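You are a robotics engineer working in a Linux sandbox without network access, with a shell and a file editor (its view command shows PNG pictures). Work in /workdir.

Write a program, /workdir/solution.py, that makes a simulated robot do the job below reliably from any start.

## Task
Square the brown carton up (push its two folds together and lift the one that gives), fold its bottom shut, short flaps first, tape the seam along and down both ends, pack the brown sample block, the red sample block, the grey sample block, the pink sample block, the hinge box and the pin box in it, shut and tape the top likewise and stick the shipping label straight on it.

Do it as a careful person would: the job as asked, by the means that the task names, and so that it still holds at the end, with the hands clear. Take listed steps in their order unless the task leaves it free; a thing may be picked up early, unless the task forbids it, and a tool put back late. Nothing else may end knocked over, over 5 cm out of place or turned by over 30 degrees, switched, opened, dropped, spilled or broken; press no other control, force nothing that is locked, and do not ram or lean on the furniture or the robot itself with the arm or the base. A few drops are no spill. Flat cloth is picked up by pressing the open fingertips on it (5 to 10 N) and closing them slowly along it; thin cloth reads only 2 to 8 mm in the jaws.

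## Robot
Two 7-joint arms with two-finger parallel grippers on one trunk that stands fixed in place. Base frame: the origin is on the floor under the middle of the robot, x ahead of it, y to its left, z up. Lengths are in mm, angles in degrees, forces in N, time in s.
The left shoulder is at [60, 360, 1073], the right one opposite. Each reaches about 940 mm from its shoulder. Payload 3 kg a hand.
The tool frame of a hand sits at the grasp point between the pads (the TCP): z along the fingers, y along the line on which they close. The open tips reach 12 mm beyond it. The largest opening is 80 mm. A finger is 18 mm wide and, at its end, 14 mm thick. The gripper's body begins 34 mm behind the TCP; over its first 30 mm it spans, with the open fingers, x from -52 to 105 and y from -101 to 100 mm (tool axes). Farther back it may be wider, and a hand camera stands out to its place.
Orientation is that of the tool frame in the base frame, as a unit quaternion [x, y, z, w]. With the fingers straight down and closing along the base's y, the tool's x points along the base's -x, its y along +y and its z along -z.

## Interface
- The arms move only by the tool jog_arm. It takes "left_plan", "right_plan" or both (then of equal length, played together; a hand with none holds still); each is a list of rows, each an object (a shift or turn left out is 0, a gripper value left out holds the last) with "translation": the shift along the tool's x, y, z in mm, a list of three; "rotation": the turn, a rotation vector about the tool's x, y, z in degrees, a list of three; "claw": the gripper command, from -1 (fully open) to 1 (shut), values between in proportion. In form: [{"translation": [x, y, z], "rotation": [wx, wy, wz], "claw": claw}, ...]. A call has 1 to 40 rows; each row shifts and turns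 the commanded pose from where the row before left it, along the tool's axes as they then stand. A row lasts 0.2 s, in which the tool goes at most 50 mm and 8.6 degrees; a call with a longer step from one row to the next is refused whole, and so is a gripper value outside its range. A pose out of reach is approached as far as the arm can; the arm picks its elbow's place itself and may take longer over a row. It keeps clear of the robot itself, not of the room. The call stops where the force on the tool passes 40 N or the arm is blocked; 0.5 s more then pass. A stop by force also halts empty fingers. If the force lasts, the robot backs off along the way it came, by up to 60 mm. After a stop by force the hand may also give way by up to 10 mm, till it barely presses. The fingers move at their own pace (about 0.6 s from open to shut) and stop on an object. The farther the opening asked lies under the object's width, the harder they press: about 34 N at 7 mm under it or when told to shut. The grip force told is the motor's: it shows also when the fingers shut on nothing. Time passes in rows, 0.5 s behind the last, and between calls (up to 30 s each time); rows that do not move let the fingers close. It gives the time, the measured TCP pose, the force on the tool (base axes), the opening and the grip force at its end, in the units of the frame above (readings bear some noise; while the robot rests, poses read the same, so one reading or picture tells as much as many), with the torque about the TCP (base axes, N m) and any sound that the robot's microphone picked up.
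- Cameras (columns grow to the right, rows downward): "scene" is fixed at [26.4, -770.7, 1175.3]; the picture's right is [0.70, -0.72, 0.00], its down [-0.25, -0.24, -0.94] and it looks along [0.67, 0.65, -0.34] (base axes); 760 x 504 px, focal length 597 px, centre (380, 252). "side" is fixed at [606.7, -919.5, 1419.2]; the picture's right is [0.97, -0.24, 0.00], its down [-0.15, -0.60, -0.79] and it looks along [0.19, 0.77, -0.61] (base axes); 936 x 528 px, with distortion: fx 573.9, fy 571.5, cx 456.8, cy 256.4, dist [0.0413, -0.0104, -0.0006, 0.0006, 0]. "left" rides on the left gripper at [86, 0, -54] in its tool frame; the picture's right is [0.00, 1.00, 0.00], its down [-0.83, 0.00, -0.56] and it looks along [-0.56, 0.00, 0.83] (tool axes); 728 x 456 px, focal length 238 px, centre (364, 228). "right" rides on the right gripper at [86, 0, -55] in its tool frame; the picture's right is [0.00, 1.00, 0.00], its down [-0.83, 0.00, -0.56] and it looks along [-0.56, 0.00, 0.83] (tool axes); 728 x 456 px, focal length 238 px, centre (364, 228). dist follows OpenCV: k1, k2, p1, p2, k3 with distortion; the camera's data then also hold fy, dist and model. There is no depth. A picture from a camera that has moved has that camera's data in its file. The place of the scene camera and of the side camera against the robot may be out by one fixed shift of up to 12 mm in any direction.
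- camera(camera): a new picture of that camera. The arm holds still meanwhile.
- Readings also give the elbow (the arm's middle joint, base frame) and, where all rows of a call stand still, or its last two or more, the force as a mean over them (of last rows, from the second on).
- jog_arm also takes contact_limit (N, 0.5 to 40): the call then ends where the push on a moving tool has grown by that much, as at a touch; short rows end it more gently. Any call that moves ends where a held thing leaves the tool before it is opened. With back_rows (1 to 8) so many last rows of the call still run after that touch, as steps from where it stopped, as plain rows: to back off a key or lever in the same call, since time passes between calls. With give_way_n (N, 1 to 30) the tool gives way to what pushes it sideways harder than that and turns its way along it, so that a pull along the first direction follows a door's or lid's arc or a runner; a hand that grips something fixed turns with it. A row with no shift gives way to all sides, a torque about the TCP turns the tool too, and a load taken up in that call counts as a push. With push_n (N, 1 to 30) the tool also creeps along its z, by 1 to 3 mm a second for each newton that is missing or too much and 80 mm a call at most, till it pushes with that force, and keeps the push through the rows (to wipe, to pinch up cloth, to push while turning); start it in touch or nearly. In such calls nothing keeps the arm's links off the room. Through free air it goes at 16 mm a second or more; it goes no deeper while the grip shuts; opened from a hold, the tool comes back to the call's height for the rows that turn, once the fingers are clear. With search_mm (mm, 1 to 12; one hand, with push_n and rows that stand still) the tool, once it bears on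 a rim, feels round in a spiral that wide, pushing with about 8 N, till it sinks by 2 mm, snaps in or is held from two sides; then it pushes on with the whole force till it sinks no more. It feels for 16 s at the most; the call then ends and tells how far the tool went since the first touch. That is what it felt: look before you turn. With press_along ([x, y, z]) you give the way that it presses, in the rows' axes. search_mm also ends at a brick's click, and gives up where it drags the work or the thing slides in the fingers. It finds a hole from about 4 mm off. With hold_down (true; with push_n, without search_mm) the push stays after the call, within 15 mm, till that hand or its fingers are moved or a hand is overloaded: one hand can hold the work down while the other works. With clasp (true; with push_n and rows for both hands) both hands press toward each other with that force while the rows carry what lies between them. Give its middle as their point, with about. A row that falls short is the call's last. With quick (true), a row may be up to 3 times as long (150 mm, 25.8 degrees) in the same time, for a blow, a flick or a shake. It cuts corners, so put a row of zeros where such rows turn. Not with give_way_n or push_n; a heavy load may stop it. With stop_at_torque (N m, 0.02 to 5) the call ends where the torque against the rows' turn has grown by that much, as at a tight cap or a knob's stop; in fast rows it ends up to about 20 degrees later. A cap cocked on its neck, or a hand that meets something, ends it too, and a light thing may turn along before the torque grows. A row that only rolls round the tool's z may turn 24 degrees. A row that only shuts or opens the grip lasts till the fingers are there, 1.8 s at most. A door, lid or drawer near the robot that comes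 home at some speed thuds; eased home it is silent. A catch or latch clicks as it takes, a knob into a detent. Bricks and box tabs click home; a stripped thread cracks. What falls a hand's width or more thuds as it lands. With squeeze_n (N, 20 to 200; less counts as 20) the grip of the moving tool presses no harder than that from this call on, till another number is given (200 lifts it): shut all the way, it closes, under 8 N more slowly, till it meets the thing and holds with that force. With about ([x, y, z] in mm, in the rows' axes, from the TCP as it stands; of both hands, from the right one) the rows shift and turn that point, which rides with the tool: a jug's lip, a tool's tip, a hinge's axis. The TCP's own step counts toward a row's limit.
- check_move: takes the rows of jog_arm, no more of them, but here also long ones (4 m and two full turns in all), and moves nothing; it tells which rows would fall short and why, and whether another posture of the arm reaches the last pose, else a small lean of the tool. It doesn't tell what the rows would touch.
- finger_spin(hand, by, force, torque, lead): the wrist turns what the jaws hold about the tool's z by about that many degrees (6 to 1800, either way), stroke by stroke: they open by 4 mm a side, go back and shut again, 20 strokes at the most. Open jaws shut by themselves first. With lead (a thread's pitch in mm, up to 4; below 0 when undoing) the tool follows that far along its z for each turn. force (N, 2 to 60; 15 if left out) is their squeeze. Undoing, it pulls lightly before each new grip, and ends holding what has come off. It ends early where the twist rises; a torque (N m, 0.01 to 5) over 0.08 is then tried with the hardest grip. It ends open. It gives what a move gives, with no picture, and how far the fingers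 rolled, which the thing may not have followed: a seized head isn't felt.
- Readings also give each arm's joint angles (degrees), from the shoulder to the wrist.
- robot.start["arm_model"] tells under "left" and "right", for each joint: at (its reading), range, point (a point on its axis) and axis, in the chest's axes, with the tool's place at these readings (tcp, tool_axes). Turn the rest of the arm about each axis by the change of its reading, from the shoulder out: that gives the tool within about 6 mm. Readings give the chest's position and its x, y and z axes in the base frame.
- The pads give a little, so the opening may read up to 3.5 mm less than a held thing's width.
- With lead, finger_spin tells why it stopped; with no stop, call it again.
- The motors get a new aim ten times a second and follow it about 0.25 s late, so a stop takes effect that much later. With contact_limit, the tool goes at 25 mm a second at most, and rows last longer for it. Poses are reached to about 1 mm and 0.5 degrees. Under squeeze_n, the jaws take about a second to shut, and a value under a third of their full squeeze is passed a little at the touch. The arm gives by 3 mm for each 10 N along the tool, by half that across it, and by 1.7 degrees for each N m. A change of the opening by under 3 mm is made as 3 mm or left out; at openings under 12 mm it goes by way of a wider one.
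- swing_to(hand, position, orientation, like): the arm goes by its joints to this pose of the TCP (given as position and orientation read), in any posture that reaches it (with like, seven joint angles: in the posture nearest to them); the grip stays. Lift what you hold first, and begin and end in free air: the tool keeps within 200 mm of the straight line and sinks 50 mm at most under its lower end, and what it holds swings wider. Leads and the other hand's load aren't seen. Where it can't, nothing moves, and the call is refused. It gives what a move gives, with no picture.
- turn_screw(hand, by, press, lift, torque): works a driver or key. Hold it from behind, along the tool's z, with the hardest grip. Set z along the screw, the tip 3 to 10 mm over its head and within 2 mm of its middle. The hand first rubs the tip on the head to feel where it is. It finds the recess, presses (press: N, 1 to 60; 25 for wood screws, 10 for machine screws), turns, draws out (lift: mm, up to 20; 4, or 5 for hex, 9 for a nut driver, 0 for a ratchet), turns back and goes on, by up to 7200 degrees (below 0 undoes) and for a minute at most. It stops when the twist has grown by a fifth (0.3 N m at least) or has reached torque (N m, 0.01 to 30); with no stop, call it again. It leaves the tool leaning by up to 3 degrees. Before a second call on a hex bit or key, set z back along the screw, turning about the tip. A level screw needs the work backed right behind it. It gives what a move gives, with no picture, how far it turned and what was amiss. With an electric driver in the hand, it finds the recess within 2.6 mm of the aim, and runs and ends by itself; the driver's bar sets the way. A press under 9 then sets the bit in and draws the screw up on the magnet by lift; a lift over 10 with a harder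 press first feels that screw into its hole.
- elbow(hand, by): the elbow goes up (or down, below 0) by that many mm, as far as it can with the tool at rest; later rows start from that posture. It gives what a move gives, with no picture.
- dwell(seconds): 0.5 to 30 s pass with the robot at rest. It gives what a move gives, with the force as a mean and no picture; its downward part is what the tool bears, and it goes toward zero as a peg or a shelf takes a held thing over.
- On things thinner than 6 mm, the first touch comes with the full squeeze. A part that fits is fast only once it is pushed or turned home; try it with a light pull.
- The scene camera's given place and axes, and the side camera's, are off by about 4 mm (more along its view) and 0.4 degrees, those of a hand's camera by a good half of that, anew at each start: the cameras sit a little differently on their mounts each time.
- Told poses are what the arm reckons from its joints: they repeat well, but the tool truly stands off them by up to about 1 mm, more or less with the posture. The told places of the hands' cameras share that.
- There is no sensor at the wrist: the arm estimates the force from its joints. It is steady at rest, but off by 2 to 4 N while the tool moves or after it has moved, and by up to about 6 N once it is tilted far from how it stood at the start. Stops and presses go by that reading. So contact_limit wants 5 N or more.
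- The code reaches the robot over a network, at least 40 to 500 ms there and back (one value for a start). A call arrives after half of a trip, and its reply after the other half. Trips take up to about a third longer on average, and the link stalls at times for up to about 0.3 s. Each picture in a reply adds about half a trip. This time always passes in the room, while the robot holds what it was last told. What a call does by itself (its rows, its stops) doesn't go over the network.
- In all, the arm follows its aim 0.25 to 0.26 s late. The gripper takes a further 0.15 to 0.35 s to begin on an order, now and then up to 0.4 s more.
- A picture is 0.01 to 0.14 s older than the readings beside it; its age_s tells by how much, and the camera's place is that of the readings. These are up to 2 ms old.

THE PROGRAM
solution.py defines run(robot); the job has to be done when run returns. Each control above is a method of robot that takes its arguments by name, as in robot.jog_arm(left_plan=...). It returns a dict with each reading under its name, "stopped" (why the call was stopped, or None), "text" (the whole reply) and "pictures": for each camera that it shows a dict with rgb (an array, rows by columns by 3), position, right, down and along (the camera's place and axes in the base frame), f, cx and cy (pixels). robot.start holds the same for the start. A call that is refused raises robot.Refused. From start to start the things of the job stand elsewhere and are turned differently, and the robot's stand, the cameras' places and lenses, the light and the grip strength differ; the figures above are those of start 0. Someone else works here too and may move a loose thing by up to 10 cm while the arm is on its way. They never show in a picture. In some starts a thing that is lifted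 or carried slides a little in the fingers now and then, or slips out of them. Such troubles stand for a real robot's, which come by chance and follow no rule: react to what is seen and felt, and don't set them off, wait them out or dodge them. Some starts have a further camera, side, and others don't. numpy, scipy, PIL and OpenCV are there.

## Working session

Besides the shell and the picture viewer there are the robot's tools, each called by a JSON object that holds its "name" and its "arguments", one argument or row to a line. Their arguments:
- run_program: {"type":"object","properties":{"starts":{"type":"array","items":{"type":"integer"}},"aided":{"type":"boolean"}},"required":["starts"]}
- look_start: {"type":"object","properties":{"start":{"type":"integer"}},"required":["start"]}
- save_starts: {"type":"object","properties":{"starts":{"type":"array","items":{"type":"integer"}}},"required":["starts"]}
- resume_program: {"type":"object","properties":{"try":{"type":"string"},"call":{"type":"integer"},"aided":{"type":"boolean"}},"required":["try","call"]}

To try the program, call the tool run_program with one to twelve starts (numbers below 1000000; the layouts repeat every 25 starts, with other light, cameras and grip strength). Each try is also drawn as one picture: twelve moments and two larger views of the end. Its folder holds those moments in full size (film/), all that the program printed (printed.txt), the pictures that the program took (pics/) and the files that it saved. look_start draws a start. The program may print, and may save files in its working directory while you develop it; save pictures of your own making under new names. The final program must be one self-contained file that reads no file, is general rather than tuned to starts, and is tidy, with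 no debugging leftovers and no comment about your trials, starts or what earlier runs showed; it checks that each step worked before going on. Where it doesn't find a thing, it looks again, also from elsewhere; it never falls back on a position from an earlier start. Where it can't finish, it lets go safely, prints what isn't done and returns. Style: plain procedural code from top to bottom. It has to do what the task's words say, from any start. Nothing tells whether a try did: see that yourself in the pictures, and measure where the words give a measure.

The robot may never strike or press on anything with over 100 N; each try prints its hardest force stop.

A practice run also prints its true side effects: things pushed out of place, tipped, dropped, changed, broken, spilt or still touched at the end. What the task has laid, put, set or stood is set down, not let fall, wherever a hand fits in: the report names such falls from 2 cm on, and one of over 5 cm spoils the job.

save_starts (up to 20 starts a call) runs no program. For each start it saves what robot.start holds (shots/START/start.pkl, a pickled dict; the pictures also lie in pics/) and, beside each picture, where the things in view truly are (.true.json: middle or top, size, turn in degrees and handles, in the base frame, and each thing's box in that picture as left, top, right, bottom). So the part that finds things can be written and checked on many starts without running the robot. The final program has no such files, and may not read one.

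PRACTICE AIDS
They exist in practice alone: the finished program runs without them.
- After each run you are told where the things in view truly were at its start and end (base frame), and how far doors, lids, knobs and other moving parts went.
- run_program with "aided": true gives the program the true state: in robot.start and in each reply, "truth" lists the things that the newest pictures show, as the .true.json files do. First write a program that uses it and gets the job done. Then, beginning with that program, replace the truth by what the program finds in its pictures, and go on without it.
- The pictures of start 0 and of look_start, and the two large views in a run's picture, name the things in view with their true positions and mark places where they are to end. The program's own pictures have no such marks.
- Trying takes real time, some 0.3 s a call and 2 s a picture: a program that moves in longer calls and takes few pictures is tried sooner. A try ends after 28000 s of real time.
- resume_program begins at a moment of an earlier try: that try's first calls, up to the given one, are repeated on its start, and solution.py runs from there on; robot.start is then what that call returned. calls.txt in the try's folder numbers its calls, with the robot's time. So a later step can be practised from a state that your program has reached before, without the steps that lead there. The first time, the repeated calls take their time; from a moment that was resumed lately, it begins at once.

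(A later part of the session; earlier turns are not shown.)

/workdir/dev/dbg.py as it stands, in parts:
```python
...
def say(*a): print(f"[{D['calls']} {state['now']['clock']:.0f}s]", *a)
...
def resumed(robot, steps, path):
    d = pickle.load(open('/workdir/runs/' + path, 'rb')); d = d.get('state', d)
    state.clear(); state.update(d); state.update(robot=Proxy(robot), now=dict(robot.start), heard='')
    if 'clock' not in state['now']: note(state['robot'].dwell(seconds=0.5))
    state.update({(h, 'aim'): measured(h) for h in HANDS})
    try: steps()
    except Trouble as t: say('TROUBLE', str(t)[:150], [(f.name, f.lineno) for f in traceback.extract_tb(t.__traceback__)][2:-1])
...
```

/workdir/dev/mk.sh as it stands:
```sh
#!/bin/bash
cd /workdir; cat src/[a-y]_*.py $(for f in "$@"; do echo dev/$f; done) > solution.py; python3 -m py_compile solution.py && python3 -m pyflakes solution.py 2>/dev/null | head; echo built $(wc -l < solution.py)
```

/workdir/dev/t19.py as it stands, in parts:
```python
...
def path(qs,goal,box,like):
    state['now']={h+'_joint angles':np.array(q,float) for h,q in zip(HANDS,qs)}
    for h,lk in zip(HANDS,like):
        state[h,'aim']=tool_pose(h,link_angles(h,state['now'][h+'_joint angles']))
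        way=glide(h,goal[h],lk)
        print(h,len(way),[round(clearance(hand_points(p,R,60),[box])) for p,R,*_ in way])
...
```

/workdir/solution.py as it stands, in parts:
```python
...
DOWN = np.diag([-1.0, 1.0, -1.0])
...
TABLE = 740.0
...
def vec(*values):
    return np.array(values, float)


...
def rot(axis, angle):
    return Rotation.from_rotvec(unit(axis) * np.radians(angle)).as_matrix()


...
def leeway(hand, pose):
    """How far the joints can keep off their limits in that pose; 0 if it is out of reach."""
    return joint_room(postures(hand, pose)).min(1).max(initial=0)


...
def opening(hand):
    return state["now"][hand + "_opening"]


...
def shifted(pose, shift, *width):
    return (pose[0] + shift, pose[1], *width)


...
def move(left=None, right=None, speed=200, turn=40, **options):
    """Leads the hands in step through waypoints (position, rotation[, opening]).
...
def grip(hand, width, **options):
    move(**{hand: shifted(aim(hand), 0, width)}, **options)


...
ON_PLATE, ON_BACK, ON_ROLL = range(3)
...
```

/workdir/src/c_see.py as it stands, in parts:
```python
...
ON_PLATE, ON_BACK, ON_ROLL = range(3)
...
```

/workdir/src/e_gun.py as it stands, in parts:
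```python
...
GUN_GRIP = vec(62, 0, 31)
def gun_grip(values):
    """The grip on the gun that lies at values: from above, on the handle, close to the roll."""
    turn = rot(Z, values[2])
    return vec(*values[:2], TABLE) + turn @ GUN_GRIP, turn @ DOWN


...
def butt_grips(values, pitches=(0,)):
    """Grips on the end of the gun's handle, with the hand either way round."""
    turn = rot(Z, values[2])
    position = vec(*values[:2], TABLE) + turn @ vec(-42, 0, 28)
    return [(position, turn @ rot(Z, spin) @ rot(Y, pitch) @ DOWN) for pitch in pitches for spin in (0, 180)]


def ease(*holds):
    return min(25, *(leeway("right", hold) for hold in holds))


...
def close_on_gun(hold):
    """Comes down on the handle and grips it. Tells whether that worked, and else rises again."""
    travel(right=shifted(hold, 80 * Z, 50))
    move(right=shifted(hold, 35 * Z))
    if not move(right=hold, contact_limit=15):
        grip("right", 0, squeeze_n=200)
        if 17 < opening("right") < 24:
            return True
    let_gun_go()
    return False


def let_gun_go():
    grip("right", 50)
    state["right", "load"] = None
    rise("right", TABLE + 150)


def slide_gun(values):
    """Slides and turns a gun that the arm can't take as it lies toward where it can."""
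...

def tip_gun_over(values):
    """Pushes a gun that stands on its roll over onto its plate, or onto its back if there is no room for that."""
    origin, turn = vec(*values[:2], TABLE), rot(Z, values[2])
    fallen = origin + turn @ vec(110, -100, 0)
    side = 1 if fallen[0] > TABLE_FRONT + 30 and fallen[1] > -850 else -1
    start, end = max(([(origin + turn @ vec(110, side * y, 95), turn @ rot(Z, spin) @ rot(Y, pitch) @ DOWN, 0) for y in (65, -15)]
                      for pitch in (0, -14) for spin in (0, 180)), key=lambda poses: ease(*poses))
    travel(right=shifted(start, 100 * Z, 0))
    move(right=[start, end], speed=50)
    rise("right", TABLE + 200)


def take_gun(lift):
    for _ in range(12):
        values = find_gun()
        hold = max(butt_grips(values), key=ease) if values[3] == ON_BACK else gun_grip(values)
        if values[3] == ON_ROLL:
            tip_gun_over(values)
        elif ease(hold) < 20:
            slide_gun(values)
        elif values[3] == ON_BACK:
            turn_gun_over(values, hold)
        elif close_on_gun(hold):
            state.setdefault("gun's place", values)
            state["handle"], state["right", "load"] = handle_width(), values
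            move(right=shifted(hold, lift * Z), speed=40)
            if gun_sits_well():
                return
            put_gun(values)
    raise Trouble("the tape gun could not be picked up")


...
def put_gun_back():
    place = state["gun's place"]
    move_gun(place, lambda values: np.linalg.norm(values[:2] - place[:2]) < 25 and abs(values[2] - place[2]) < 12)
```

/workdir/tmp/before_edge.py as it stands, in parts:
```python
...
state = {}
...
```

```bash
cd /workdir && cat src/a_base.py src/b_arm.py
```

```text
"""Erects a flat carton, tapes its bottom, packs it, tapes its top and labels it.

Lengths are in mm, angles in degrees. A pose is a pair (position, rotation matrix) in the base frame.
"""
import re

import cv2
import numpy as np
from scipy.spatial.transform import Rotation

X, Y, Z = np.eye(3)
DOWN = np.diag([-1.0, 1.0, -1.0])
HANDS = ("left", "right")
SIDE = {"left": 1, "right": -1}

TABLE = 740.0
TABLE_FRONT = 535.0

state = {}


class Trouble(Exception):
    """A step that could not be done."""


# ---------------------------------------------------------------- geometry

def vec(*values):
    return np.array(values, float)


def unit(v):
    return np.asarray(v, float) / np.linalg.norm(v)


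def sin(angle):
    return np.sin(np.radians(angle))


def cos(angle):
    return np.cos(np.radians(angle))


def wrap(angle, period=360):
    return (angle + period / 2) % period - period / 2


def rot(axis, angle):
    return Rotation.from_rotvec(unit(axis) * np.radians(angle)).as_matrix()


def tool(z, x):
    """The rotation of a hand whose fingers point along z and whose camera stands out toward x."""
    z = unit(z)
    x = unit(x - z * np.dot(x, z))
    return np.column_stack([x, np.cross(z, x), z])


def cuboid(low, high):
    return np.array([[x, y, z] for x in (low[0], high[0]) for y in (low[1], high[1]) for z in (low[2], high[2])], float)


def lattice(low, high, step=13):
    grid = np.meshgrid(*(np.linspace(a, b, int(np.ceil(abs(b - a) / step)) + 1) for a, b in zip(low, high)))
    return np.stack(grid, -1).reshape(-1, 3)


def disc(centre, radius):
    angles = np.arange(0, 360, 12)
    return np.asarray(centre, float) + radius * np.column_stack([cos(angles), sin(angles), 0 * angles])


def placed(parts, x, y, yaw, z=TABLE):
    turn = rot(Z, yaw)
    return [part @ turn.T + vec(x, y, z) for part in parts]


# ---------------------------------------------------------------- the arms

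LINKS = ((0, 333, 0), (0, 0, -90), (0, 316, 90), (82.5, 0, 90), (-82.5, 384, -90), (0, 0, 90), (88, 0, 90))
LOWEST = vec(-164, -99, -164, -174, -164, 1, -164)
HIGHEST = vec(164, 99, 164, -6, 164, 213, 164)
REST = {"left": (vec(560, 150, 1100), DOWN), "right": (vec(540, -600, 1100), DOWN)}


def shoulder(hand):
    return vec(60, 360 * SIDE[hand], 1073)


def link_angles(hand, readings):
    s = -SIDE[hand]
    return vec(s, 1, s, -1, s, -1, s) * readings + vec(0, 0, 0, 0, 0, 180, 45 * s)


def tool_pose(hand, angles):
    position, turn = shoulder(hand) - 333 * Z, np.eye(3)
    for (offset, length, twist), angle in zip(LINKS, angles):
        position = position + offset * turn[:, 0]
        turn = turn @ rot(X, twist) @ rot(Z, angle)
        position = position + length * turn[:, 2]
    return position + 207 * turn[:, 2], turn @ rot(Z, 180 + 45 * SIDE[hand])


def postures(hand, pose):
    """All sets of link angles that reach the pose, for every second degree of the last joint."""
    def back(turn, angles):
        return turn @ Rotation.from_rotvec(-np.nan_to_num(angles)[:, None] * Z).as_matrix()

    position, turn = pose[:2]
    quarter = rot(X, 90)
    q7 = np.radians(np.arange(-164, 165, 2))
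    link6 = back(turn @ rot(Z, -180 - 45 * SIDE[hand]), q7) @ quarter.T
    span = shoulder(hand) - (position - 207 * turn[:, 2] - 88 * link6[:, :, 0])
    span6 = np.einsum("nji,nj->ni", link6, span)
    upper, lower = np.hypot(316, 82.5), np.hypot(384, 82.5)
    found = []
    with np.errstate(invalid="ignore"):
        q4 = np.arccos((upper ** 2 + lower ** 2 - (span ** 2).sum(1)) / (2 * upper * lower))
        q4 += np.arctan2(316, 82.5) + np.arctan2(384, 82.5) - 2 * np.pi
        across = 82.5 - 82.5 * np.cos(q4) - 316 * np.sin(q4)
        bend = np.arccos((82.5 * np.sin(q4) - 316 * np.cos(q4) - 384) / np.hypot(span6[:, 0], span6[:, 1]))
        for wrist in (1, -1):
            q6 = (np.arctan2(span6[:, 0], span6[:, 1]) + wrist * bend) % (2 * np.pi)
            link5 = back(link6, q6) @ quarter.T
            span5 = np.einsum("nji,nj->ni", link5, span)
            q5 = np.arctan2(-span5[:, 1] / across, span5[:, 0] / across)
            link3 = back(back(link5, q5) @ quarter, q4) @ quarter.T
            for k in (1, -1):
                q1 = np.arctan2(k * link3[:, 1, 2], k * link3[:, 0, 2])
                q2 = k * np.arccos(np.clip(link3[:, 2, 2], -1, 1))
                q3 = np.arctan2(k * link3[:, 2, 1], -k * link3[:, 2, 0])
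                found.append(np.degrees(np.column_stack([q1, q2, q3, q4, q5, q6, q7])))
        found = np.vstack(found)
        return found[((found > LOWEST) & (found < HIGHEST)).all(1)]


def joint_room(angles):
    return np.minimum(angles - LOWEST, HIGHEST - angles)


def leeway(hand, pose):
    """How far the joints can keep off their limits in that pose; 0 if it is out of reach."""
    return joint_room(postures(hand, pose)).min(1).max(initial=0)


def reachable(hand, pose):
    """Whether the arm gets there elbow up, with room left in all its joints."""
    found = postures(hand, pose)
    return bool(((joint_room(found).min(1) > 14) & (np.abs(found[:, 2]) < 50) & (np.abs(found[:, 4]) < 90)).any())


def note(reply):
    state["now"].update(reply)
    state["heard"] += " ".join(re.findall(r"heard: (.*)", reply["text"])) + " "
    return reply


def measured(hand):
    now = state["now"]
    return np.array(now[hand + "_position"], float), Rotation.from_quat(now[hand + "_orientation"]).as_matrix()


def opening(hand):
    return state["now"][hand + "_opening"]


def aim(hand):
    """The pose that the hand was last told to take."""
    return state[hand, "aim"]


def shifted(pose, shift, *width):
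    return (pose[0] + shift, pose[1], *width)


def rows_to(start, goal, steps):
    spin = Rotation.from_matrix(start[1].T @ goal[1]).as_rotvec() / steps
    rows = []
    for k in range(steps):
        turn = start[1] @ Rotation.from_rotvec(spin * k).as_matrix()
        rows.append({"translation": (turn.T @ (goal[0] - start[0]) / steps).tolist(), "rotation": np.degrees(spin).tolist()})
        if len(goal) > 2:
            rows[-1]["claw"] = float(np.clip(1 - goal[2] / 40, -1, 1))
    return rows


def move(left=None, right=None, speed=200, turn=40, **options):
    """Leads the hands in step through waypoints (position, rotation[, opening]).

    Gives True if a touch under contact_limit ended the move; any other stop is a Trouble.
    A stop also takes the press off a hand that holds something down, so that hand is then told its pose again.
    """
    paths = {hand: path if isinstance(path, list) else [path] for hand, path in zip(HANDS, (left, right)) if path}
    count = max(len(path) for path in paths.values())
    paths = {hand: path + path[-1:] * (count - len(path)) for hand, path in paths.items()}
    first = 0
    for _ in range(8):
        rows, waypoint_of_row = {hand: [] for hand in paths}, []
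        for i in range(first, count):
            legs = {hand: (path[i - 1] if i > first else aim(hand), path[i]) for hand, path in paths.items()}
            seconds = max(max(np.linalg.norm(b[0] - a[0]) / speed, np.degrees(Rotation.from_matrix(a[1].T @ b[1]).magnitude()) / turn)
                          for a, b in legs.values())
            steps = max(1, int(np.ceil(seconds / 0.2 - 1e-6)))
            waypoint_of_row += [i] * steps
            for hand, (a, b) in legs.items():
                rows[hand] += rows_to(a, b, steps)
        for done in range(0, len(waypoint_of_row), 40):
            reply = note(state["robot"].jog_arm(**{hand + "_plan": rows[hand][done:done + 40] for hand in rows}, **options))
            stop = reply["stopped"] or "".join(re.findall(r".*out of reach.*", reply["text"]))
            if stop:
                break
        else:
            state.update({(hand, "aim"): path[-1][:2] for hand, path in paths.items()})
            return False
        eased = {hand: aim(hand) for hand in HANDS if hand not in paths and np.linalg.norm(aim(hand)[0] - measured(hand)[0]) > 2}
        state.update({(hand, "aim"): measured(hand) for hand in (HANDS if reply["stopped"] else paths)})
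        touched = "as much as was asked" in stop or ("contact_limit" in options and "passed its limit" in stop and "back" not in stop)
        if not touched and "held thing left" not in stop:
            raise Trouble(stop)
        if eased:
            move(**eased, speed=30)
        if touched:
            return True
        first = waypoint_of_row[min(done + int(re.search(r"row (\d+)", stop).group(1)), len(waypoint_of_row)) - 1]
    raise Trouble("the move was stopped again and again")


def move_both(steps, **options):
    """Like move, for a list of steps that each hold a waypoint for either hand."""
    return move(*([step[hand] for step in steps] for hand in HANDS), **options)


def settle(*hands):
    """Takes the pose of a hand that rests in free air for the one that it was told, which clears errors that add up."""
    note(state["robot"].dwell(seconds=0.5))
    state.update({(hand, "aim"): measured(hand) for hand in hands})


def grip(hand, width, **options):
    move(**{hand: shifted(aim(hand), 0, width)}, **options)


def hand_points(position, turn, width):
    """Points all over a hand in that pose."""
    boxes = [((-32, -101, -104), (32, 101, -34)), ((-52, -22, -94), (-32, 22, -34)), ((67, -18, -73), (105, 18, -35)),
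             ((-46, -46, -260), (46, 46, -104))]
    for s in (1, -1):
        boxes += [((-9, s * width / 2, -12), (9, s * (width / 2 + 14), 12)), ((-10, s * (width / 2 + 3), -34), (10, s * (width / 2 + 26), -12))]
    return np.vstack([lattice(*box) for box in boxes]) @ turn.T + position


def depth_in_carton(pose):
    """How far a hand in that pose would have to be raised to keep well clear of the opened carton."""
    if not state["shape"]:
        return 0
    values = state["carton"]
    corners, points = (points @ rot(Z, values[2]) for points in (np.vstack(carton_shape(values, *state["shape"][1:])), hand_points(*pose, 80)))
    low, high = corners.min(0) - 20, corners.max(0) + 20
    return (high[2] - points[((points > low) & (points < high)).all(1), 2]).max(initial=0)


def glide(hand, goal, like=None):
    """Waypoints to goal along which all joints turn evenly, to the posture nearest to the present one or to like.

    Where that way would sag or graze the carton, it is raised.
    """
    start = link_angles(hand, state["now"][hand + "_joint angles"])
    found = postures(hand, goal)
    if not len(found):
        raise Trouble(f"the {hand} arm can't reach {np.round(goal[0])}")
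    wanted = start if like is None else like
    cost = ((found - wanted) ** 2).sum(1) + 6 * (np.maximum(0, 30 - joint_room(found)) ** 2).sum(1)
    if like is None:
        cost += 3 * (found[:, [2, 4]] ** 2).sum(1) + 1e6 * (joint_room(found).min(1) < 12)
    change = found[cost.argmin()] - start
    steps = int(max(np.abs(change).max() / 7, np.linalg.norm(goal[0] - aim(hand)[0]) / 36)) + 1
    floor = min(goal[0][2], aim(hand)[0][2])
    way = [tool_pose(hand, start + change * k / steps) for k in range(1, steps)]
    way = [(np.maximum(position, (-np.inf, -np.inf, floor)), turn) for position, turn in way]
    depths, ks = vec(*map(depth_in_carton, way)), np.arange(1, steps)
    lifts = [min((depths - 15 * np.abs(ks - k)).max(), 35 * k, 35 * (steps - k)) for k in ks]
    return [shifted(pose, lift * Z, *goal[2:]) for pose, lift in zip(way, lifts)] + [goal]


def travel(left=None, right=None, like=(None, None), **options):
    """Takes the hands through free air."""
    move(*(goal and glide(hand, goal, posture) for hand, goal, posture in zip(HANDS, (left, right), like)), speed=240, turn=42, **options)


def raised(hand, pose, z):
    """The pose at height z, drawn toward the shoulder if the arm doesn't reach that far up there."""
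    inward = unit(vec(*(shoulder(hand) - pose[0])[:2], 0))
    poses = [(vec(*pose[0][:2], z) + pull * inward, *pose[1:]) for pull in range(0, 121, 10)]
    return next((above for above in poses if leeway(hand, shifted(above, -4 * inward)) > 10), poses[0])


def rise(hand, z, **options):
    start = aim(hand)
    if start[0][2] < z:
        move(**{hand: [raised(hand, start, height) for height in (min(start[0][2] + 110, z), z)]}, **options)


def facing(hand, eye, target):
    """A pose that puts a hand's camera at eye, or as near to it as the arm can, looking at target."""
    for shift in sorted(lattice((-60, -60, 0), (60, 60, 90), 30), key=np.linalg.norm):
        along = unit(target - eye - shift)
        right = unit(np.cross(Z, along))
        turn = np.column_stack([right, np.cross(along, right), along]) @ np.array([unit(MOUNT[key]) for key in AXES])
        pose = eye + shift - turn @ MOUNT["position"], turn
        if leeway(hand, pose) > 20:
            return pose
    raise Trouble(f"the {hand} hand's camera can't be brought to {np.round(eye)}")


def arm_shape(hand):
    """The fingers, the gripper, the wrist and the forearm, generously."""
    position, turn = measured(hand)
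    half = opening(hand) / 2
    parts = [cuboid((-13, s * (half - 4), -36), (13, s * (half + 22), 16)) for s in (1, -1)]
    parts += [cuboid((-36, -105, -108), (36, 105, -30)), cuboid((-56, -26, -100), (109, 26, -30)), cuboid((-60, -60, -290), (60, 60, -100))]
    ball = cuboid((-80, -80, -80), (80, 80, 80))
    return [part @ turn.T + position for part in parts] + [np.vstack([ball + position - 230 * turn[:, 2], ball + state["now"][hand + "_elbow"]])]


def look(hand):
    """A picture from a hand's camera, with the other arm masked out."""
    pic = prepare(note(state["robot"].camera(camera=hand))["pictures"][hand], hand, opening(hand))
    ahead = [part for part in arm_shape(HANDS[hand == "left"]) if ((part - pic["position"]) @ pic["along"]).min() > 10]
    pic["free"] *= silhouette(pic, ahead) == 0
    return pic
```

```bash
cd /workdir && cat > dev/x1.py <<'E'

def run(robot):
    def steps():
        put_gun_back()
        say('done', state['gun'], state["gun's place"])
    resumed(robot, steps, '089_start212/state_press_label.pkl')
E
bash dev/mk.sh dbg.py x1.py; sed -n 528,532p runs/089_start212/trace.txt | cut -c1-200
```

```text
built 1914
```

{"name": "resume_program", "arguments": {
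  "try": "089_start212",
  "call": 530,
  "aided": true
}}

```text
start 212: the program ran to its end; ended at 1174 s after 86 calls; force stops 2, the hardest at 40 N; side effects: none; picture: runs/095_start212/film.png
truly, at the start (base frame, mm): brown carton middle [730.0, -267.0, 742.0], turned -72.0 degrees; sample block middle [575.0, -89.0, 751.0], turned 75.0 degrees; brown carton inside top [688.0, -281.0, 828.0], turned -72.0 degrees; sample block middle [607.0, 88.0, 751.0], turned 0.0 degrees; sample block middle [667.0, -14.0, 751.0], turned -15.0 degrees; sample block middle [625.0, 175.0, 751.0], turned 117.0 degrees; hinge box middle [765.0, -40.0, 756.0], turned -92.0 degrees; pin box middle [783.0, 129.0, 756.0], turned -101.0 degrees; shipping label middle [861.0, -14.0, 815.0], turned -106.0 degrees; brown carton left bottom flap middle [634.0, -262.0, 749.0], turned to 0.0 degrees (shut 90.0, open 0.0); brown carton front bottom flap middle [641.0, -296.0, 742.0], turned to 0.0 degrees (shut 90.0, open 0.0); brown carton left wall middle [719.0, -234.0, 749.0], turned to 2.0 degrees (shut 90.0, open 0.0); brown carton back bottom flap middle [694.0, -458.0, 752.0], turned to 0.0 degrees (shut 90.0, open 0.0); brown carton left top flap middle [805.0, -206.0, 749.0], turned to 0.0 degrees (shut 90.0, open 0.0); label feeder middle [886.0, -22.0, 777.0], turned -106.0 degrees; brown carton right bottom flap middle [708.0, -490.0, 745.0], turned to -0.0 degrees (shut 90.0, open 0.0)
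truly, at the end (base frame, mm): brown carton middle [695.0, -261.0, 792.0], turned -54.0 degrees; sample block middle [659.0, -289.0, 754.0], turned 37.0 degrees; brown carton inside top [624.0, -312.0, 748.0], turned -54.0 degrees; sample block middle [591.0, -339.0, 754.0], turned -144.0 degrees; sample block middle [661.0, -288.0, 776.0], turned -144.0 degrees; sample block middle [590.0, -340.0, 776.0], turned 36.0 degrees; hinge box middle [658.0, -290.0, 803.0], turned 36.0 degrees; pin box middle [590.0, -340.0, 803.0], turned -144.0 degrees; shipping label middle [596.0, -342.0, 845.0], turned -145.0 degrees; red tape gun middle [724.0, -780.0, 789.0], turned -18.0 degrees; brown carton left top flap middle [582.0, -250.0, 839.0], turned to 90.4 degrees (shut 90.0, open 0.0); brown carton front top flap middle [660.0, -286.0, 843.0], turned to 90.2 degrees (shut 90.0, open 0.0); brown carton left wall middle [555.0, -215.0, 792.0], turned to 87.7 degrees (shut 90.0, open 0.0); brown carton back top flap middle [592.0, -342.0, 843.0], turned to 90.2 degrees (shut 90.0, open 0.0); brown carton left bottom flap middle [582.0, -250.0, 745.0], turned to 89.7 degrees (shut 90.0, open 0.0); brown carton right wall middle [697.0, -414.0, 792.0], turned to 87.7 degrees (shut 90.0, open 0.0)
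truly, parts that move: brown carton left bottom flap turns from 90 (shut) to 0 (open) degrees: 0 at the start, -0.3 to 172 on the way, 89.7 at the end; brown carton front bottom flap turns from 90 (shut) to 0 (open) degrees: 0 at the start, 0 to 90.3 on the way, 90 at the end; brown carton left wall turns from 90 (shut) to 0 (open) degrees: 2 at the start, 2 to 94.8 on the way, 87.7 at the end; brown carton back bottom flap turns from 90 (shut) to 0 (open) degrees: 0 at the start, -2.8 to 90.3 on the way, 90 at the end; brown carton left top flap turns from 90 (shut) to 0 (open) degrees: 0 at the start, -0.2 to 172 on the way, 90.4 at the end; brown carton right bottom flap turns from 90 (shut) to 0 (open) degrees: -0 at the start, -0.5 to 172 on the way, 89.7 at the end; brown carton back wall turns from 90 (shut) to 0 (open) degrees: 178 at the start, 85.2 to 178 on the way, 92.3 at the end; brown carton right wall turns from 90 (shut) to 0 (open) degrees: 2 at the start, 2 to 94.8 on the way, 87.7 at the end
[86 1174s] TROUBLE the tape gun could not be picked up [('put_gun_back', 919), ('move_gun', 907)]
```

```bash
cd /workdir && cut -c1-220 runs/095_start212/trace.txt | head -50; ls runs/095_start212/pics | head -40; grep -n "def see_gun" -B40 -A50 src/d_survey.py src/c_see.py | cut -c1-200 | head -150
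```

```text
1 1038.1 find_gun [713, -654, 920] F[-0.2, -0.6, 2.2] T[0.03, -0.08, 0.05] o50.2 q[-34, 39, 13, 85, -10, 57, -19]  
3 1040.6 find_gun [638, -672, 920] F[0.6, -0.1, 1.2] T[-0.16, -0.1, 0.09] o50.2 q[-41, 29, 14, 102, -9, 50, -23]  
5 1042.9 find_gun [640, -674, 920] F[0.9, 0.3, 1.8] T[-0.12, -0.03, -0.01] o50.2 q[-41, 29, 14, 102, -9, 50, -23]  
7 1045.2 tip_gun_over [712, -597, 935] F[0.2, -0.4, -0.3] T[-0.02, -0.01, -0.11] o0.0 q[-33, 34, 16, 91, -11, 56, -20]  
8 1050.2 tip_gun_over [721, -676, 835] F[1.6, -1.7, 2.0] T[0.1, 0.15, -0.12] o0.0 q[-36, 50, 14, 79, -14, 52, -24]  
9 1052.4 tip_gun_over [720, -677, 940] F[-0.4, 0.2, 2.0] T[0.1, -0.3, 0.03] o0.0 q[-37, 41, 15, 78, -11, 62, -26]  
10 1053.8 find_gun [639, -673, 919] F[0.5, -1.4, 0.6] T[0.04, 0.1, 0.07] o50.0 q[-41, 29, 14, 102, -9, 50, -23]  
12 1055.4 find_gun [641, -709, 919] F[-0.4, -0.6, 0.5] T[-0.01, -0.02, -0.09] o50.0 q[-42, 32, 13, 96, -9, 52, -26]  
14 1057.7 tip_gun_over [727, -655, 934] F[0.3, 0.2, 2.2] T[-0.08, -0.04, 0.02] o0.0 q[-34, 41, 14, 79, -10, 60, -12]  
15 1061.9 tip_gun_over [719, -736, 835] F[0.8, 2.5, 5.2] T[-0.15, -0.01, 0.02] o0.0 q[-37, 55, 11, 69, -11, 56, -19]  
16 1063.3 tip_gun_over [719, -735, 940] F[2.5, 0.0, 1.5] T[-0.02, 0.2, -0.01] o0.0 q[-37, 47, 11, 68, -9, 66, -19]  
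17 1065.0 find_gun [640, -708, 919] F[1.1, -0.7, 2.8] T[0.09, 0.11, 0.02] o50.4 q[-43, 32, 14, 96, -10, 52, -25]  
19 1066.6 find_gun [636, -753, 919] F[0.3, 0.7, 0.8] T[-0.11, -0.2, -0.17] o50.4 q[-45, 36, 13, 91, -10, 55, -29]  
21 1069.4 tip_gun_over [698, -843, 934] F[0.9, -0.6, 0.7] T[0.0, 0.1, 0.03] o0.0 q[-40, 63, 8, 40, -8, 78, -21]  
22 1073.6 tip_gun_over [717, -765, 835] F[-0.2, -1.2, 1.1] T[0.1, -0.2, -0.07] o0.0 q[-37, 58, 8, 63, -8, 59, -15]  
23 1075.0 tip_gun_over [717, -765, 940] F[0.5, 0.2, 1.6] T[-0.02, -0.05, 0.04] o0.0 q[-38, 51, 11, 62, -9, 68, -14]  
24 1076.7 find_gun [636, -753, 919] F[2.2, -1.9, 0.8] T[0.17, 0.13, 0.09] o50.0 q[-45, 36, 13, 91, -10, 54, -29]  
26 1078.2 find_gun [645, -720, 920] F[0.2, -1.8, 1.5] T[0.09, -0.11, 0.06] o50.0 q[-43, 34, 13, 94, -10, 53, -26]  
28 1080.5 tip_gun_over [728, -658, 935] F[-2.1, -1.8, 0.2] T[0.09, -0.43, 0.09] o0.0 q[-34, 41, 13, 79, -10, 61, -17]  
29 1084.8 tip_gun_over [725, -738, 834] F[1.8, 2.7, 2.7] T[-0.1, 0.11, -0.08] o0.0 q[-36, 57, 10, 66, -10, 58, -23]  
30 1086.2 tip_gun_over [724, -738, 940] F[0.8, 1.2, 2.1] T[-0.24, 0.12, -0.08] o0.0 q[-38, 49, 13, 65, -11, 67, -23]  
31 1087.8 find_gun [646, -718, 918] F[0.5, 1.0, 1.2] T[0.14, -0.04, -0.23] o50.4 q[-43, 34, 14, 94, -10, 53, -26]  
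33 1089.4 find_gun [645, -761, 920] F[0.3, 0.3, 0.9] T[-0.02, -0.02, -0.13] o50.4 q[-44, 38, 12, 87, -9, 56, -30]  
35 1091.9 tip_gun_over [710, -846, 935] F[-1.7, 0.7, 0.9] T[-0.14, -0.16, -0.08] o0.0 q[-46, 52, 12, 64, -4, 52, -27]  
36 1096.2 tip_gun_over [725, -767, 834] F[-0.1, -1.7, 1.0] T[0.21, 0.05, 0.17] o0.0 q[-42, 53, 12, 78, -7, 37, -20]  
37 1097.6 tip_gun_over [725, -766, 940] F[-0.3, -0.3, 0.5] T[0.06, 0.01, 0.0] o0.0 q[-42, 44, 13, 78, -5, 46, -20]  
38 1098.8 find_gun [644, -762, 920] F[2.0, -0.1, 0.8] T[0.1, 0.0, -0.05] o50.4 q[-44, 38, 12, 87, -9, 56, -30]  
40 1100.3 find_gun [650, -728, 919] F[0.1, 0.4, 1.4] T[0.0, -0.14, -0.13] o50.4 q[-42, 36, 12, 91, -9, 54, -27]  
42 1102.7 tip_gun_over [729, -660, 934] F[-0.8, -0.9, 1.0] T[0.04, -0.16, 0.07] o0.0 q[-35, 42, 15, 78, -11, 61, -20]  
43 1106.9 tip_gun_over [730, -740, 835] F[-0.1, 1.4, 0.3] T[-0.21, -0.05, -0.06] o0.0 q[-37, 58, 12, 64, -12, 59, -26]  
44 1108.3 tip_gun_over [731, -740, 940] F[0.3, 0.7, -0.6] T[-0.13, -0.14, 0.05] o0.0 q[-37, 51, 12, 62, -10, 68, -27]  
45 1109.9 find_gun [650, -727, 920] F[1.2, -0.3, 0.5] T[-0.02, 0.06, -0.13] o49.8 q[-43, 35, 14, 92, -10, 54, -26]  
47 1111.5 find_gun [650, -759, 920] F[0.0, 1.1, 2.0] T[-0.18, 0.01, 0.05] o49.8 q[-44, 38, 13, 86, -10, 56, -29]  
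49 1113.5 tip_gun_over [714, -847, 935] F[-2.0, 0.8, -0.2] T[-0.14, -0.35, 0.02] o0.0 q[-45, 53, 12, 62, -4, 54, -25]  
50 1117.8 tip_gun_over [731, -768, 834] F[-0.4, -0.7, 1.6] T[0.18, -0.03, -0.03] o0.0 q[-40, 54, 10, 76, -5, 37, -19]  
51 1119.2 tip_gun_over [731, -769, 940] F[0.1, -0.4, 1.3] T[-0.05, -0.02, -0.01] o0.0 q[-42, 45, 13, 76, -5, 46, -18]  
52 1120.4 find_gun [650, -760, 920] F[2.0, 0.5, 2.0] T[-0.07, -0.04, 0.04] o50.2 q[-44, 38, 12, 86, -9, 56, -29]  
54 1122.0 find_gun [660, -723, 920] F[0.3, -0.9, -0.2] T[0.09, -0.22, 0.01] o50.2 q[-41, 36, 12, 90, -9, 55, -26]  
56 1124.3 tip_gun_over [743, -663, 935] F[1.2, -1.1, 1.6] T[0.21, 0.01, -0.06] o0.0 q[-32, 45, 12, 73, -9, 63, -16]  
57 1128.5 tip_gun_over [739, -743, 835] F[0.8, 1.1, -0.7] T[-0.11, -0.02, 0.03] o0.0 q[-36, 61, 11, 59, -11, 61, -22]  
58 1129.9 tip_gun_over [739, -742, 940] F[1.5, -0.7, 1.6] T[0.11, 0.05, -0.05] o0.0 q[-36, 53, 11, 57, -10, 70, -22]  
59 1131.5 find_gun [659, -721, 919] F[2.1, 0.2, 0.7] T[0.03, 0.05, 0.05] o50.0 q[-41, 36, 12, 90, -9, 55, -26]  
61 1133.2 find_gun [657, -760, 920] F[1.1, -0.7, 0.6] T[0.02, 0.1, -0.22] o50.0 q[-44, 40, 13, 84, -10, 58, -28]  
63 1135.3 tip_gun_over [717, -848, 936] F[0.3, 0.2, 2.2] T[-0.13, -0.02, 0.07] o0.0 q[-44, 54, 12, 61, -5, 53, -22]  
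64 1139.5 tip_gun_over [737, -771, 835] F[-0.4, -2.0, 0.7] T[0.02, -0.03, 0.18] o0.0 q[-39, 55, 10, 74, -6, 38, -16]  
65 1141.0 tip_gun_over [737, -771, 941] F[-0.5, 0.3, 0.8] T[0.03, 0.04, 0.06] o0.0 q[-41, 46, 12, 74, -6, 47, -16]  
66 1142.2 find_gun [656, -759, 920] F[1.7, 0.8, 1.1] T[-0.13, 0.04, -0.13] o50.2 q[-44, 39, 12, 85, -10, 57, -29]  
68 1143.8 find_gun [665, -726, 920] F[0.2, -0.8, -0.7] T[-0.03, -0.04, 0.04] o50.2 q[-41, 38, 13, 88, -10, 56, -26]  
70 1146.1 tip_gun_over [748, -665, 935] F[-0.2, -0.7, 2.7] T[0.02, -0.02, -0.07] o0.0 q[-32, 46, 12, 70, -10, 64, -17]  
71 1150.4 tip_gun_over [745, -745, 835] F[0.7, 1.7, 1.1] T[-0.14, 0.19, -0.06] o0.0 q[-35, 63, 10, 55, -10, 63, -23]  
587_right.json
587_right.png
589_right.json
589_right.png
591_right.json
591_right.png
593_right.json
593_right.png
598_right.json
598_right.png
600_right.json
600_right.png
605_right.json
605_right.png
607_right.json
607_right.png
612_right.json
612_right.png
614_right.json
614_right.png
620_right.json
620_right.png
622_right.json
622_right.png
627_right.json
627_right.png
629_right.json
629_right.png
634_right.json
634_right.png
636_right.json
636_right.png
641_right.json
641_right.png
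643_right.json
643_right.png
648_right.json
648_right.png
650_right.json
650_right.png
src/c_see.py-204-
src/c_see.py-205-
src/c_see.py-206-def see_item_near(pic, name, size, guess, blurs=(4, 2, 1)):
src/c_see.py-207-    """Fits an item of that size, with its white sticker, that is about at guess."""
src/c_see.py-208-    colour, (x, y, yaw) = ITEMS[name][0], guess
src/c_see.py-209-    if colour == "grey":
src/c_see.py-210-        return see_grey_block(pic, size, (x - 60, x + 60, y - 60, y + 60), 1, yaw + np.arange(-15, 16, 1.5))
src/c_see.py-211-    near = silhouette(pic, item_shape((size[0] + 6, size[1] - 2, size[2]), guess)) / np.float32(255)
src/c_see.py-212-    sticker = near * ramp(np.hypot(pic["red"], pic["blue"]), 0.3, 0.2) * ramp(pic["light"], 0.1, 0.4)
src/c_see.py-213-    return fit(lambda values: item_shape(size, values), guess, (8, 8, 12), [(pic, np.maximum(colour_mask(pic, colour), sticker))], blurs)
src/c_see.py-214-
src/c_see.py-215-
src/c_see.py-216-def see_item(pic, name, size, others):
src/c_see.py-217-    """Finds an item of that size on the table, outside the shapes of the others."""
src/c_see.py-218-    colour, a, b = ITEMS[name][0], size[0] / 2, size[1] / 2
src/c_see.py-219-    area = (TABLE_FRONT - 25, 940, -260, state["table end"] + 20)
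src/c_see.py-220-    pic = dict(pic, free=pic["free"] * (silhouette(pic, others) == 0))
src/c_see.py-221-    if colour == "grey":
src/c_see.py-222-        return see_item_near(pic, name, size, see_grey_block(pic, size, area, 2, range(0, 180, 6))[0])
src/c_see.py-223-    body = from_above(pic, colour_mask(pic, colour) * pic["free"], TABLE + 0.6 * size[2], area, 3)
src/c_see.py-224-    body = cv2.morphologyEx(cv2.medianBlur(body, 5), cv2.MORPH_CLOSE, np.ones((9, 9)))
src/c_see.py-225-    score, x, y, yaw = search([(body, [(3, -a, a, -b, b), (-3, -a - 16, a + 16, -b - 16, b + 16)])], area, 3, range(0, 180, 15))
src/c_see.py-226-    guesses = [see_item_near(pic, name, size, (x, y, yaw + turn), (8, 4))[0] for turn in (0, 45, 90, 135)]
src/c_see.py-227-    values, quality = max((see_item_near(pic, name, size, guess) for guess in guesses), key=lambda found: found[1])
src/c_see.py-228-    return values, quality if score > 0.6 else 0
src/c_see.py-229-
src/c_see.py-230-
src/c_see.py-231-def gun_shape(values, posture):
src/c_see.py-232-    """The red parts of the tape gun, by the middle of its handle; x runs toward the roller.
src/c_see.py-233-
src/c_see.py-234-    After a slip it may lie on its back, with the side plate over most of the roll's hub, or stand on its roll.
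src/c_see.py-235-    """
src/c_see.py-236-    if posture == ON_ROLL:
src/c_see.py-237-        return placed([cuboid((-59, -16, -11), (71, 16, 11)) @ rot(Y, 21) + 32 * Z], *values)
src/c_see.py-238-    if posture == ON_BACK:
src/c_see.py-239-        hub = disc((130, -27, 51), 36)
src/c_see.py-240-        return placed([cuboid((-59, -12, 9), (71, 10, 37)), hub[hub[:, 1] < -37]], *values)
src/c_see.py-241-    return placed([cuboid((-59, -10, 15), (71, 12, 43)), disc((130, 27, 53), 36)], *values)
src/c_see.py-242-
src/c_see.py-243-
src/c_see.py:244:def see_gun(pic):
src/c_see.py-245-    """Finds the tape gun: x, y, yaw and posture."""
src/c_see.py-246-    mask = colour_mask(pic, "red")
src/c_see.py-247-    area = (500, 1000, -1000, -380)
src/c_see.py-248-    red = from_above(pic, (2 * mask - 1) * pic["free"], TABLE + 45, area, 4)
src/c_see.py-249-    tape = from_above(pic, (2 * colour_mask(pic, "brown") - 1) * pic["free"], TABLE + 80, area, 4)
src/c_see.py-250-    handle = [(1.5, -62, 62, -11, 11), (-1.5, -80, 62, -35, 35)]
src/c_see.py-251-    patterns = {ON_PLATE: [(red, handle + [(1, 104, 156, 1, 53)])],
src/c_see.py-252-                ON_BACK: [(red, handle + [(0.5, 112, 148, -60, -40), (-0.5, 104, 156, -30, 10)])],
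src/c_see.py-253-                ON_ROLL: [(red, handle), (tape, [(0.9, 90, 160, -18, 18)])]}
src/c_see.py-254-    found = [(None, 0)]
src/c_see.py-255-    for posture, layers in patterns.items():
src/c_see.py-256-        score, *guess = search(layers, area, 4, range(-174, 181, 6))
src/c_see.py-257-        if score > 1.5:
src/c_see.py-258-            values, quality = fit(lambda values: gun_shape(values, posture), guess, (8, 8, 4), [(pic, mask)], (4, 2, 1))
src/c_see.py-259-            found.append((vec(*values, posture), quality))
src/c_see.py-260-    return max(found, key=lambda candidate: candidate[1])
src/c_see.py-261-
src/c_see.py-262-
src/c_see.py-263-def feeder_shape(values):
src/c_see.py-264-    """The feeder under the label at values, and the label's free end."""
src/c_see.py-265-    return placed([cuboid((-35, -62, 0), (87, 62, 77)), cuboid((-60, -41, 70), (0, 41, 77))], *values)
src/c_see.py-266-
src/c_see.py-267-
src/c_see.py-268-def see_label(pic, height=75, area=(700, 1050, -300, 300)):
src/c_see.py-269-    """Finds the label at that height over the table: on its feeder, unless told otherwise."""
src/c_see.py-270-    def shape(values, margin=0):
src/c_see.py-271-        return placed([cuboid((margin - 57, margin - 38, height), (57 - margin, 38 - margin, height))], *values)
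src/c_see.py-272-
src/c_see.py-273-    mask = cv2.morphologyEx(colour_mask(pic, "white"), cv2.MORPH_CLOSE, np.ones((5, 5)))
src/c_see.py-274-    top = from_above(pic, (2 * mask - 1) * pic["free"], TABLE + height, area, 4)
src/c_see.py-275-    score, *guess = search([(top, [(2, -57, 57, -38, 38), (-2, -72, 72, -53, 53)])], area, 4, range(-84, 91, 6))
src/c_see.py-276-    inside = silhouette(pic, shape(guess, 7)) / np.float32(255)
src/c_see.py-277-    values, quality = fit(shape, guess, (8, 8, 6), [(pic, np.maximum(mask, inside))], (2, 1))
src/c_see.py-278-    return values, quality if score > 1.1 else 0
src/c_see.py-279-
src/c_see.py-280-
src/c_see.py-281-def see_table_end(pic):
src/c_see.py-282-    """The y at which the table ends on the left."""
src/c_see.py-283-    area = (TABLE_FRONT + 10, 900, 270, 560)
src/c_see.py-284-    top = from_above(pic, np.dstack([pic["light"], 3 * pic["blue"]]), TABLE, area, 2)
src/c_see.py-285-    edges = np.median(np.abs(top[:, 2:] - top[:, :-2]).sum(-1), axis=0)
src/c_see.py-286-    return area[2] + 2 * int(np.argmax(edges > 0.5 * edges.max()))
src/c_see.py-287-
src/c_see.py-288-
src/c_see.py-289-def carton_parts(shear, upper, lower):
src/c_see.py-290-    """The panels of the carton, stood on end about the middle of its walls, with its length along y.
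src/c_see.py-291-
src/c_see.py-292-    upper and lower are the angles of the near, far, left and right flaps: 0 in line with the wall, 90 shut.
src/c_see.py-293-    """
src/c_see.py-294-    side, normal = vec(sin(shear), -cos(shear), 0), vec(cos(shear), sin(shear), 0)
```

View /workdir/runs/095_start212/film.png

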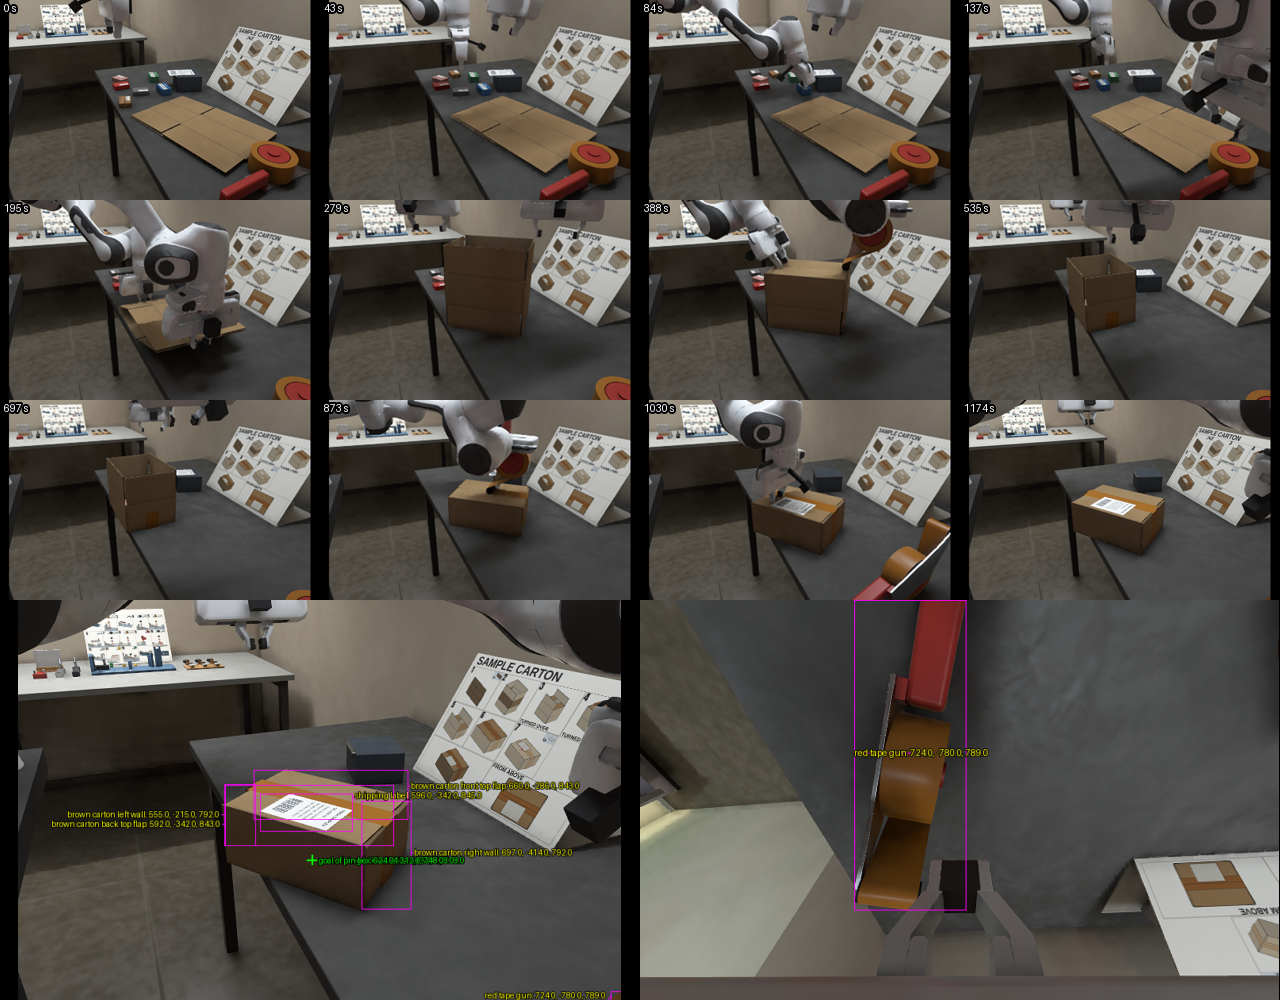

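```bash
cd /workdir && python3 - <<'E'
import re
p='src/e_gun.py'; s=open(p).read()
a=s.index('def tip_gun_over'); b=s.index('def take_gun')
s=s[:a]+'''def tip_gun_over(values, hold):
    """Leans a gun that stands on its roll toward its plate, or else toward its back, and lets it sink onto that side."""
    turn = rot(Z, values[2])
    leaning = max(((vec(600, -620, TABLE + 75), turn @ rot(X, angle) @ DOWN) for angle in (45, -45)), key=ease)
    if close_on_gun(hold):
        move(right=[(leaning[0], hold[1]), leaning], speed=60, turn=25)
        grip("right", 70)
        move(right=shifted(leaning, 60 * Z - 60 * leaning[1][:, 2]))
        state["gun"] = vec(*leaning[0][:2], *values[2:])


'''+s[b:]
s=s.replace('''        hold = max(butt_grips(values), key=ease) if values[3] == ON_BACK else gun_grip(values)
        if values[3] == ON_ROLL:
            tip_gun_over(values)
        elif ease(hold) < 20:
            slide_gun(values)
''','''        hold = max(butt_grips(values), key=ease) if values[3] == ON_BACK else gun_grip(values)
        if ease(hold) < 20:
            slide_gun(values)
        elif values[3] == ON_ROLL:
            tip_gun_over(values, hold)
''')
s=s.replace('''    return vec(*values[:2], TABLE) + turn @ GUN_GRIP, turn @ DOWN
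''','''    return vec(*values[:2], TABLE) + turn @ (vec(15, 0, 38) if values[3] == ON_ROLL else GUN_GRIP), turn @ DOWN
''')
s=s.replace('''        if 17 < opening("right") < 24:
            return True
    let_gun_go()''','''        if 17 < opening("right") < (34 if state["gun"][3] == ON_ROLL else 24):
            return True
    let_gun_go()''')
open(p,'w').write(s)
E
grep -n "gun_grip(" src/*.py | cut -c1-170; bash dev/mk.sh dbg.py x1.py; python3 - <<'E'
import sys; sys.path.insert(0,'/workdir')
import solution as S, numpy as np
from solution import *
for yaw in range(-60,61,20):
    t=rot(Z,yaw); print(yaw,[round(leeway('right',(vec(600,-620,TABLE+75),t@rot(X,a)@DOWN))) for a in (45,-45)], [round(leeway('right',shifted((vec(600,-620,TABLE+75),t@rot(X,a)@DOWN),60*Z-60*(t@rot(X,a)@DOWN)[:,2]))) for a in (45,-45)])
E
```

```text
src/e_gun.py:9:def gun_grip(values):
src/e_gun.py:110:        hold = max(butt_grips(values), key=ease) if values[3] == ON_BACK else gun_grip(values)
src/e_gun.py:129:    hold = gun_grip(values)
src/e_gun.py:140:    carry_gun(shifted(gun_grip(GUN_PARK), 120 * Z))
built 1913
-60 [54, 51] [47, 55]
-40 [62, 57] [59, 65]
-20 [60, 63] [69, 65]
0 [54, 57] [59, 52]
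20 [48, 53] [49, 43]
40 [42, 38] [36, 43]
60 [39, 23] [0, 37]
```

```bash
cd /workdir && python3 - <<'E'
p='src/e_gun.py'; s=open(p).read()
a=s.index('def tip_gun_over'); b=s.index('def take_gun')
s=s[:a]+'''def tip_gun_over(hold):
    """Leans a gun that stands on its roll toward its plate, and lets it sink onto that side."""
    leaning = (vec(635, -620, TABLE + 75), rot(X, 45) @ DOWN)
    if close_on_gun(hold):
        move(right=[shifted(hold, 35 * Z), (leaning[0], DOWN), leaning], speed=60, turn=25)
        grip("right", 70)
        move(right=shifted(leaning, 60 * Z - 60 * leaning[1][:, 2]))
        state["gun"] = vec(620, -620, 0, ON_PLATE)


'''+s[b:]
s=s.replace("tip_gun_over(values, hold)","tip_gun_over(hold)")
open(p,'w').write(s)
E
bash dev/mk.sh dbg.py x1.py
```

```text
built 1912
```

{"name": "resume_program", "arguments": {
  "try": "089_start212",
  "call": 530,
  "aided": true
}}

```text
start 212: the program ran to its end; ended at 1160 s after 100 calls; force stops 0; side effects: none; picture: runs/096_start212/film.png
truly, at the start (base frame, mm): brown carton middle [730.0, -267.0, 742.0], turned -72.0 degrees; sample block middle [575.0, -89.0, 751.0], turned 75.0 degrees; brown carton inside top [688.0, -281.0, 828.0], turned -72.0 degrees; sample block middle [607.0, 88.0, 751.0], turned 0.0 degrees; sample block middle [667.0, -14.0, 751.0], turned -15.0 degrees; sample block middle [625.0, 175.0, 751.0], turned 117.0 degrees; hinge box middle [765.0, -40.0, 756.0], turned -92.0 degrees; pin box middle [783.0, 129.0, 756.0], turned -101.0 degrees; shipping label middle [861.0, -14.0, 815.0], turned -106.0 degrees; brown carton left bottom flap middle [634.0, -262.0, 749.0], turned to 0.0 degrees (shut 90.0, open 0.0); brown carton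 front bottom flap middle [641.0, -296.0, 742.0], turned to 0.0 degrees (shut 90.0, open 0.0); brown carton left wall middle [719.0, -234.0, 749.0], turned to 2.0 degrees (shut 90.0, open 0.0); brown carton back bottom flap middle [694.0, -458.0, 752.0], turned to 0.0 degrees (shut 90.0, open 0.0); brown carton left top flap middle [805.0, -206.0, 749.0], turned to 0.0 degrees (shut 90.0, open 0.0); label feeder middle [886.0, -22.0, 777.0], turned -106.0 degrees; brown carton right bottom flap middle [708.0, -490.0, 745.0], turned to -0.0 degrees (shut 90.0, open 0.0)
truly, at the end (base frame, mm): brown carton middle [695.0, -261.0, 792.0], turned -54.0 degrees; shipping label middle [596.0, -342.0, 845.0], turned -145.0 degrees; red tape gun middle [705.0, -674.0, 789.0], turned 17.0 degrees; brown carton left top flap middle [582.0, -250.0, 839.0], turned to 90.4 degrees (shut 90.0, open 0.0); brown carton front top flap middle [660.0, -286.0, 843.0], turned to 90.2 degrees (shut 90.0, open 0.0); brown carton left wall middle [555.0, -215.0, 792.0], turned to 87.7 degrees (shut 90.0, open 0.0); brown carton right wall middle [697.0, -414.0, 792.0], turned to 87.7 degrees (shut 90.0, open 0.0); brown carton right top flap middle [671.0, -379.0, 839.0], turned to 90.6 degrees (shut 90.0, open 0.0); brown carton back top flap middle [592.0, -342.0, 843.0], turned to 90.2 degrees (shut 90.0, open 0.0); brown carton back wall middle [557.0, -368.0, 792.0], turned to 92.3 degrees (shut 90.0, open 0.0); label feeder middle [887.0, -22.0, 777.0], turned -106.0 degrees
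truly, parts that move: brown carton left bottom flap turns from 90 (shut) to 0 (open) degrees: 0 at the start, 0 to 0 on the way, 0 at the end; brown carton front bottom flap turns from 90 (shut) to 0 (open) degrees: 0 at the start, 0 to 0 on the way, 0 at the end; brown carton left wall turns from 90 (shut) to 0 (open) degrees: 2 at the start, 2 to 87.7 on the way, 87.7 at the end; brown carton back bottom flap turns from 90 (shut) to 0 (open) degrees: 0 at the start, 0 to 0 on the way, 0 at the end; brown carton left top flap turns from 90 (shut) to 0 (open) degrees: 0 at the start, 0 to 90.4 on the way, 90.4 at the end; brown carton right bottom flap turns from 90 (shut) to 0 (open) degrees: -0 at the start, -0 to 89.7 on the way, 89.7 at the end; brown carton right top flap turns from 90 (shut) to 0 (open) degrees: 90.6 at the start, 90.6 to 90.6 on the way, 90.6 at the end; brown carton back top flap turns from 90 (shut) to 0 (open) degrees: 90.2 at the start, 90.2 to 90.2 on the way, 90.2 at the end
[100 1160s] TROUBLE the tape gun could not be picked up [('put_gun_back', 917), ('move_gun', 905)]
```

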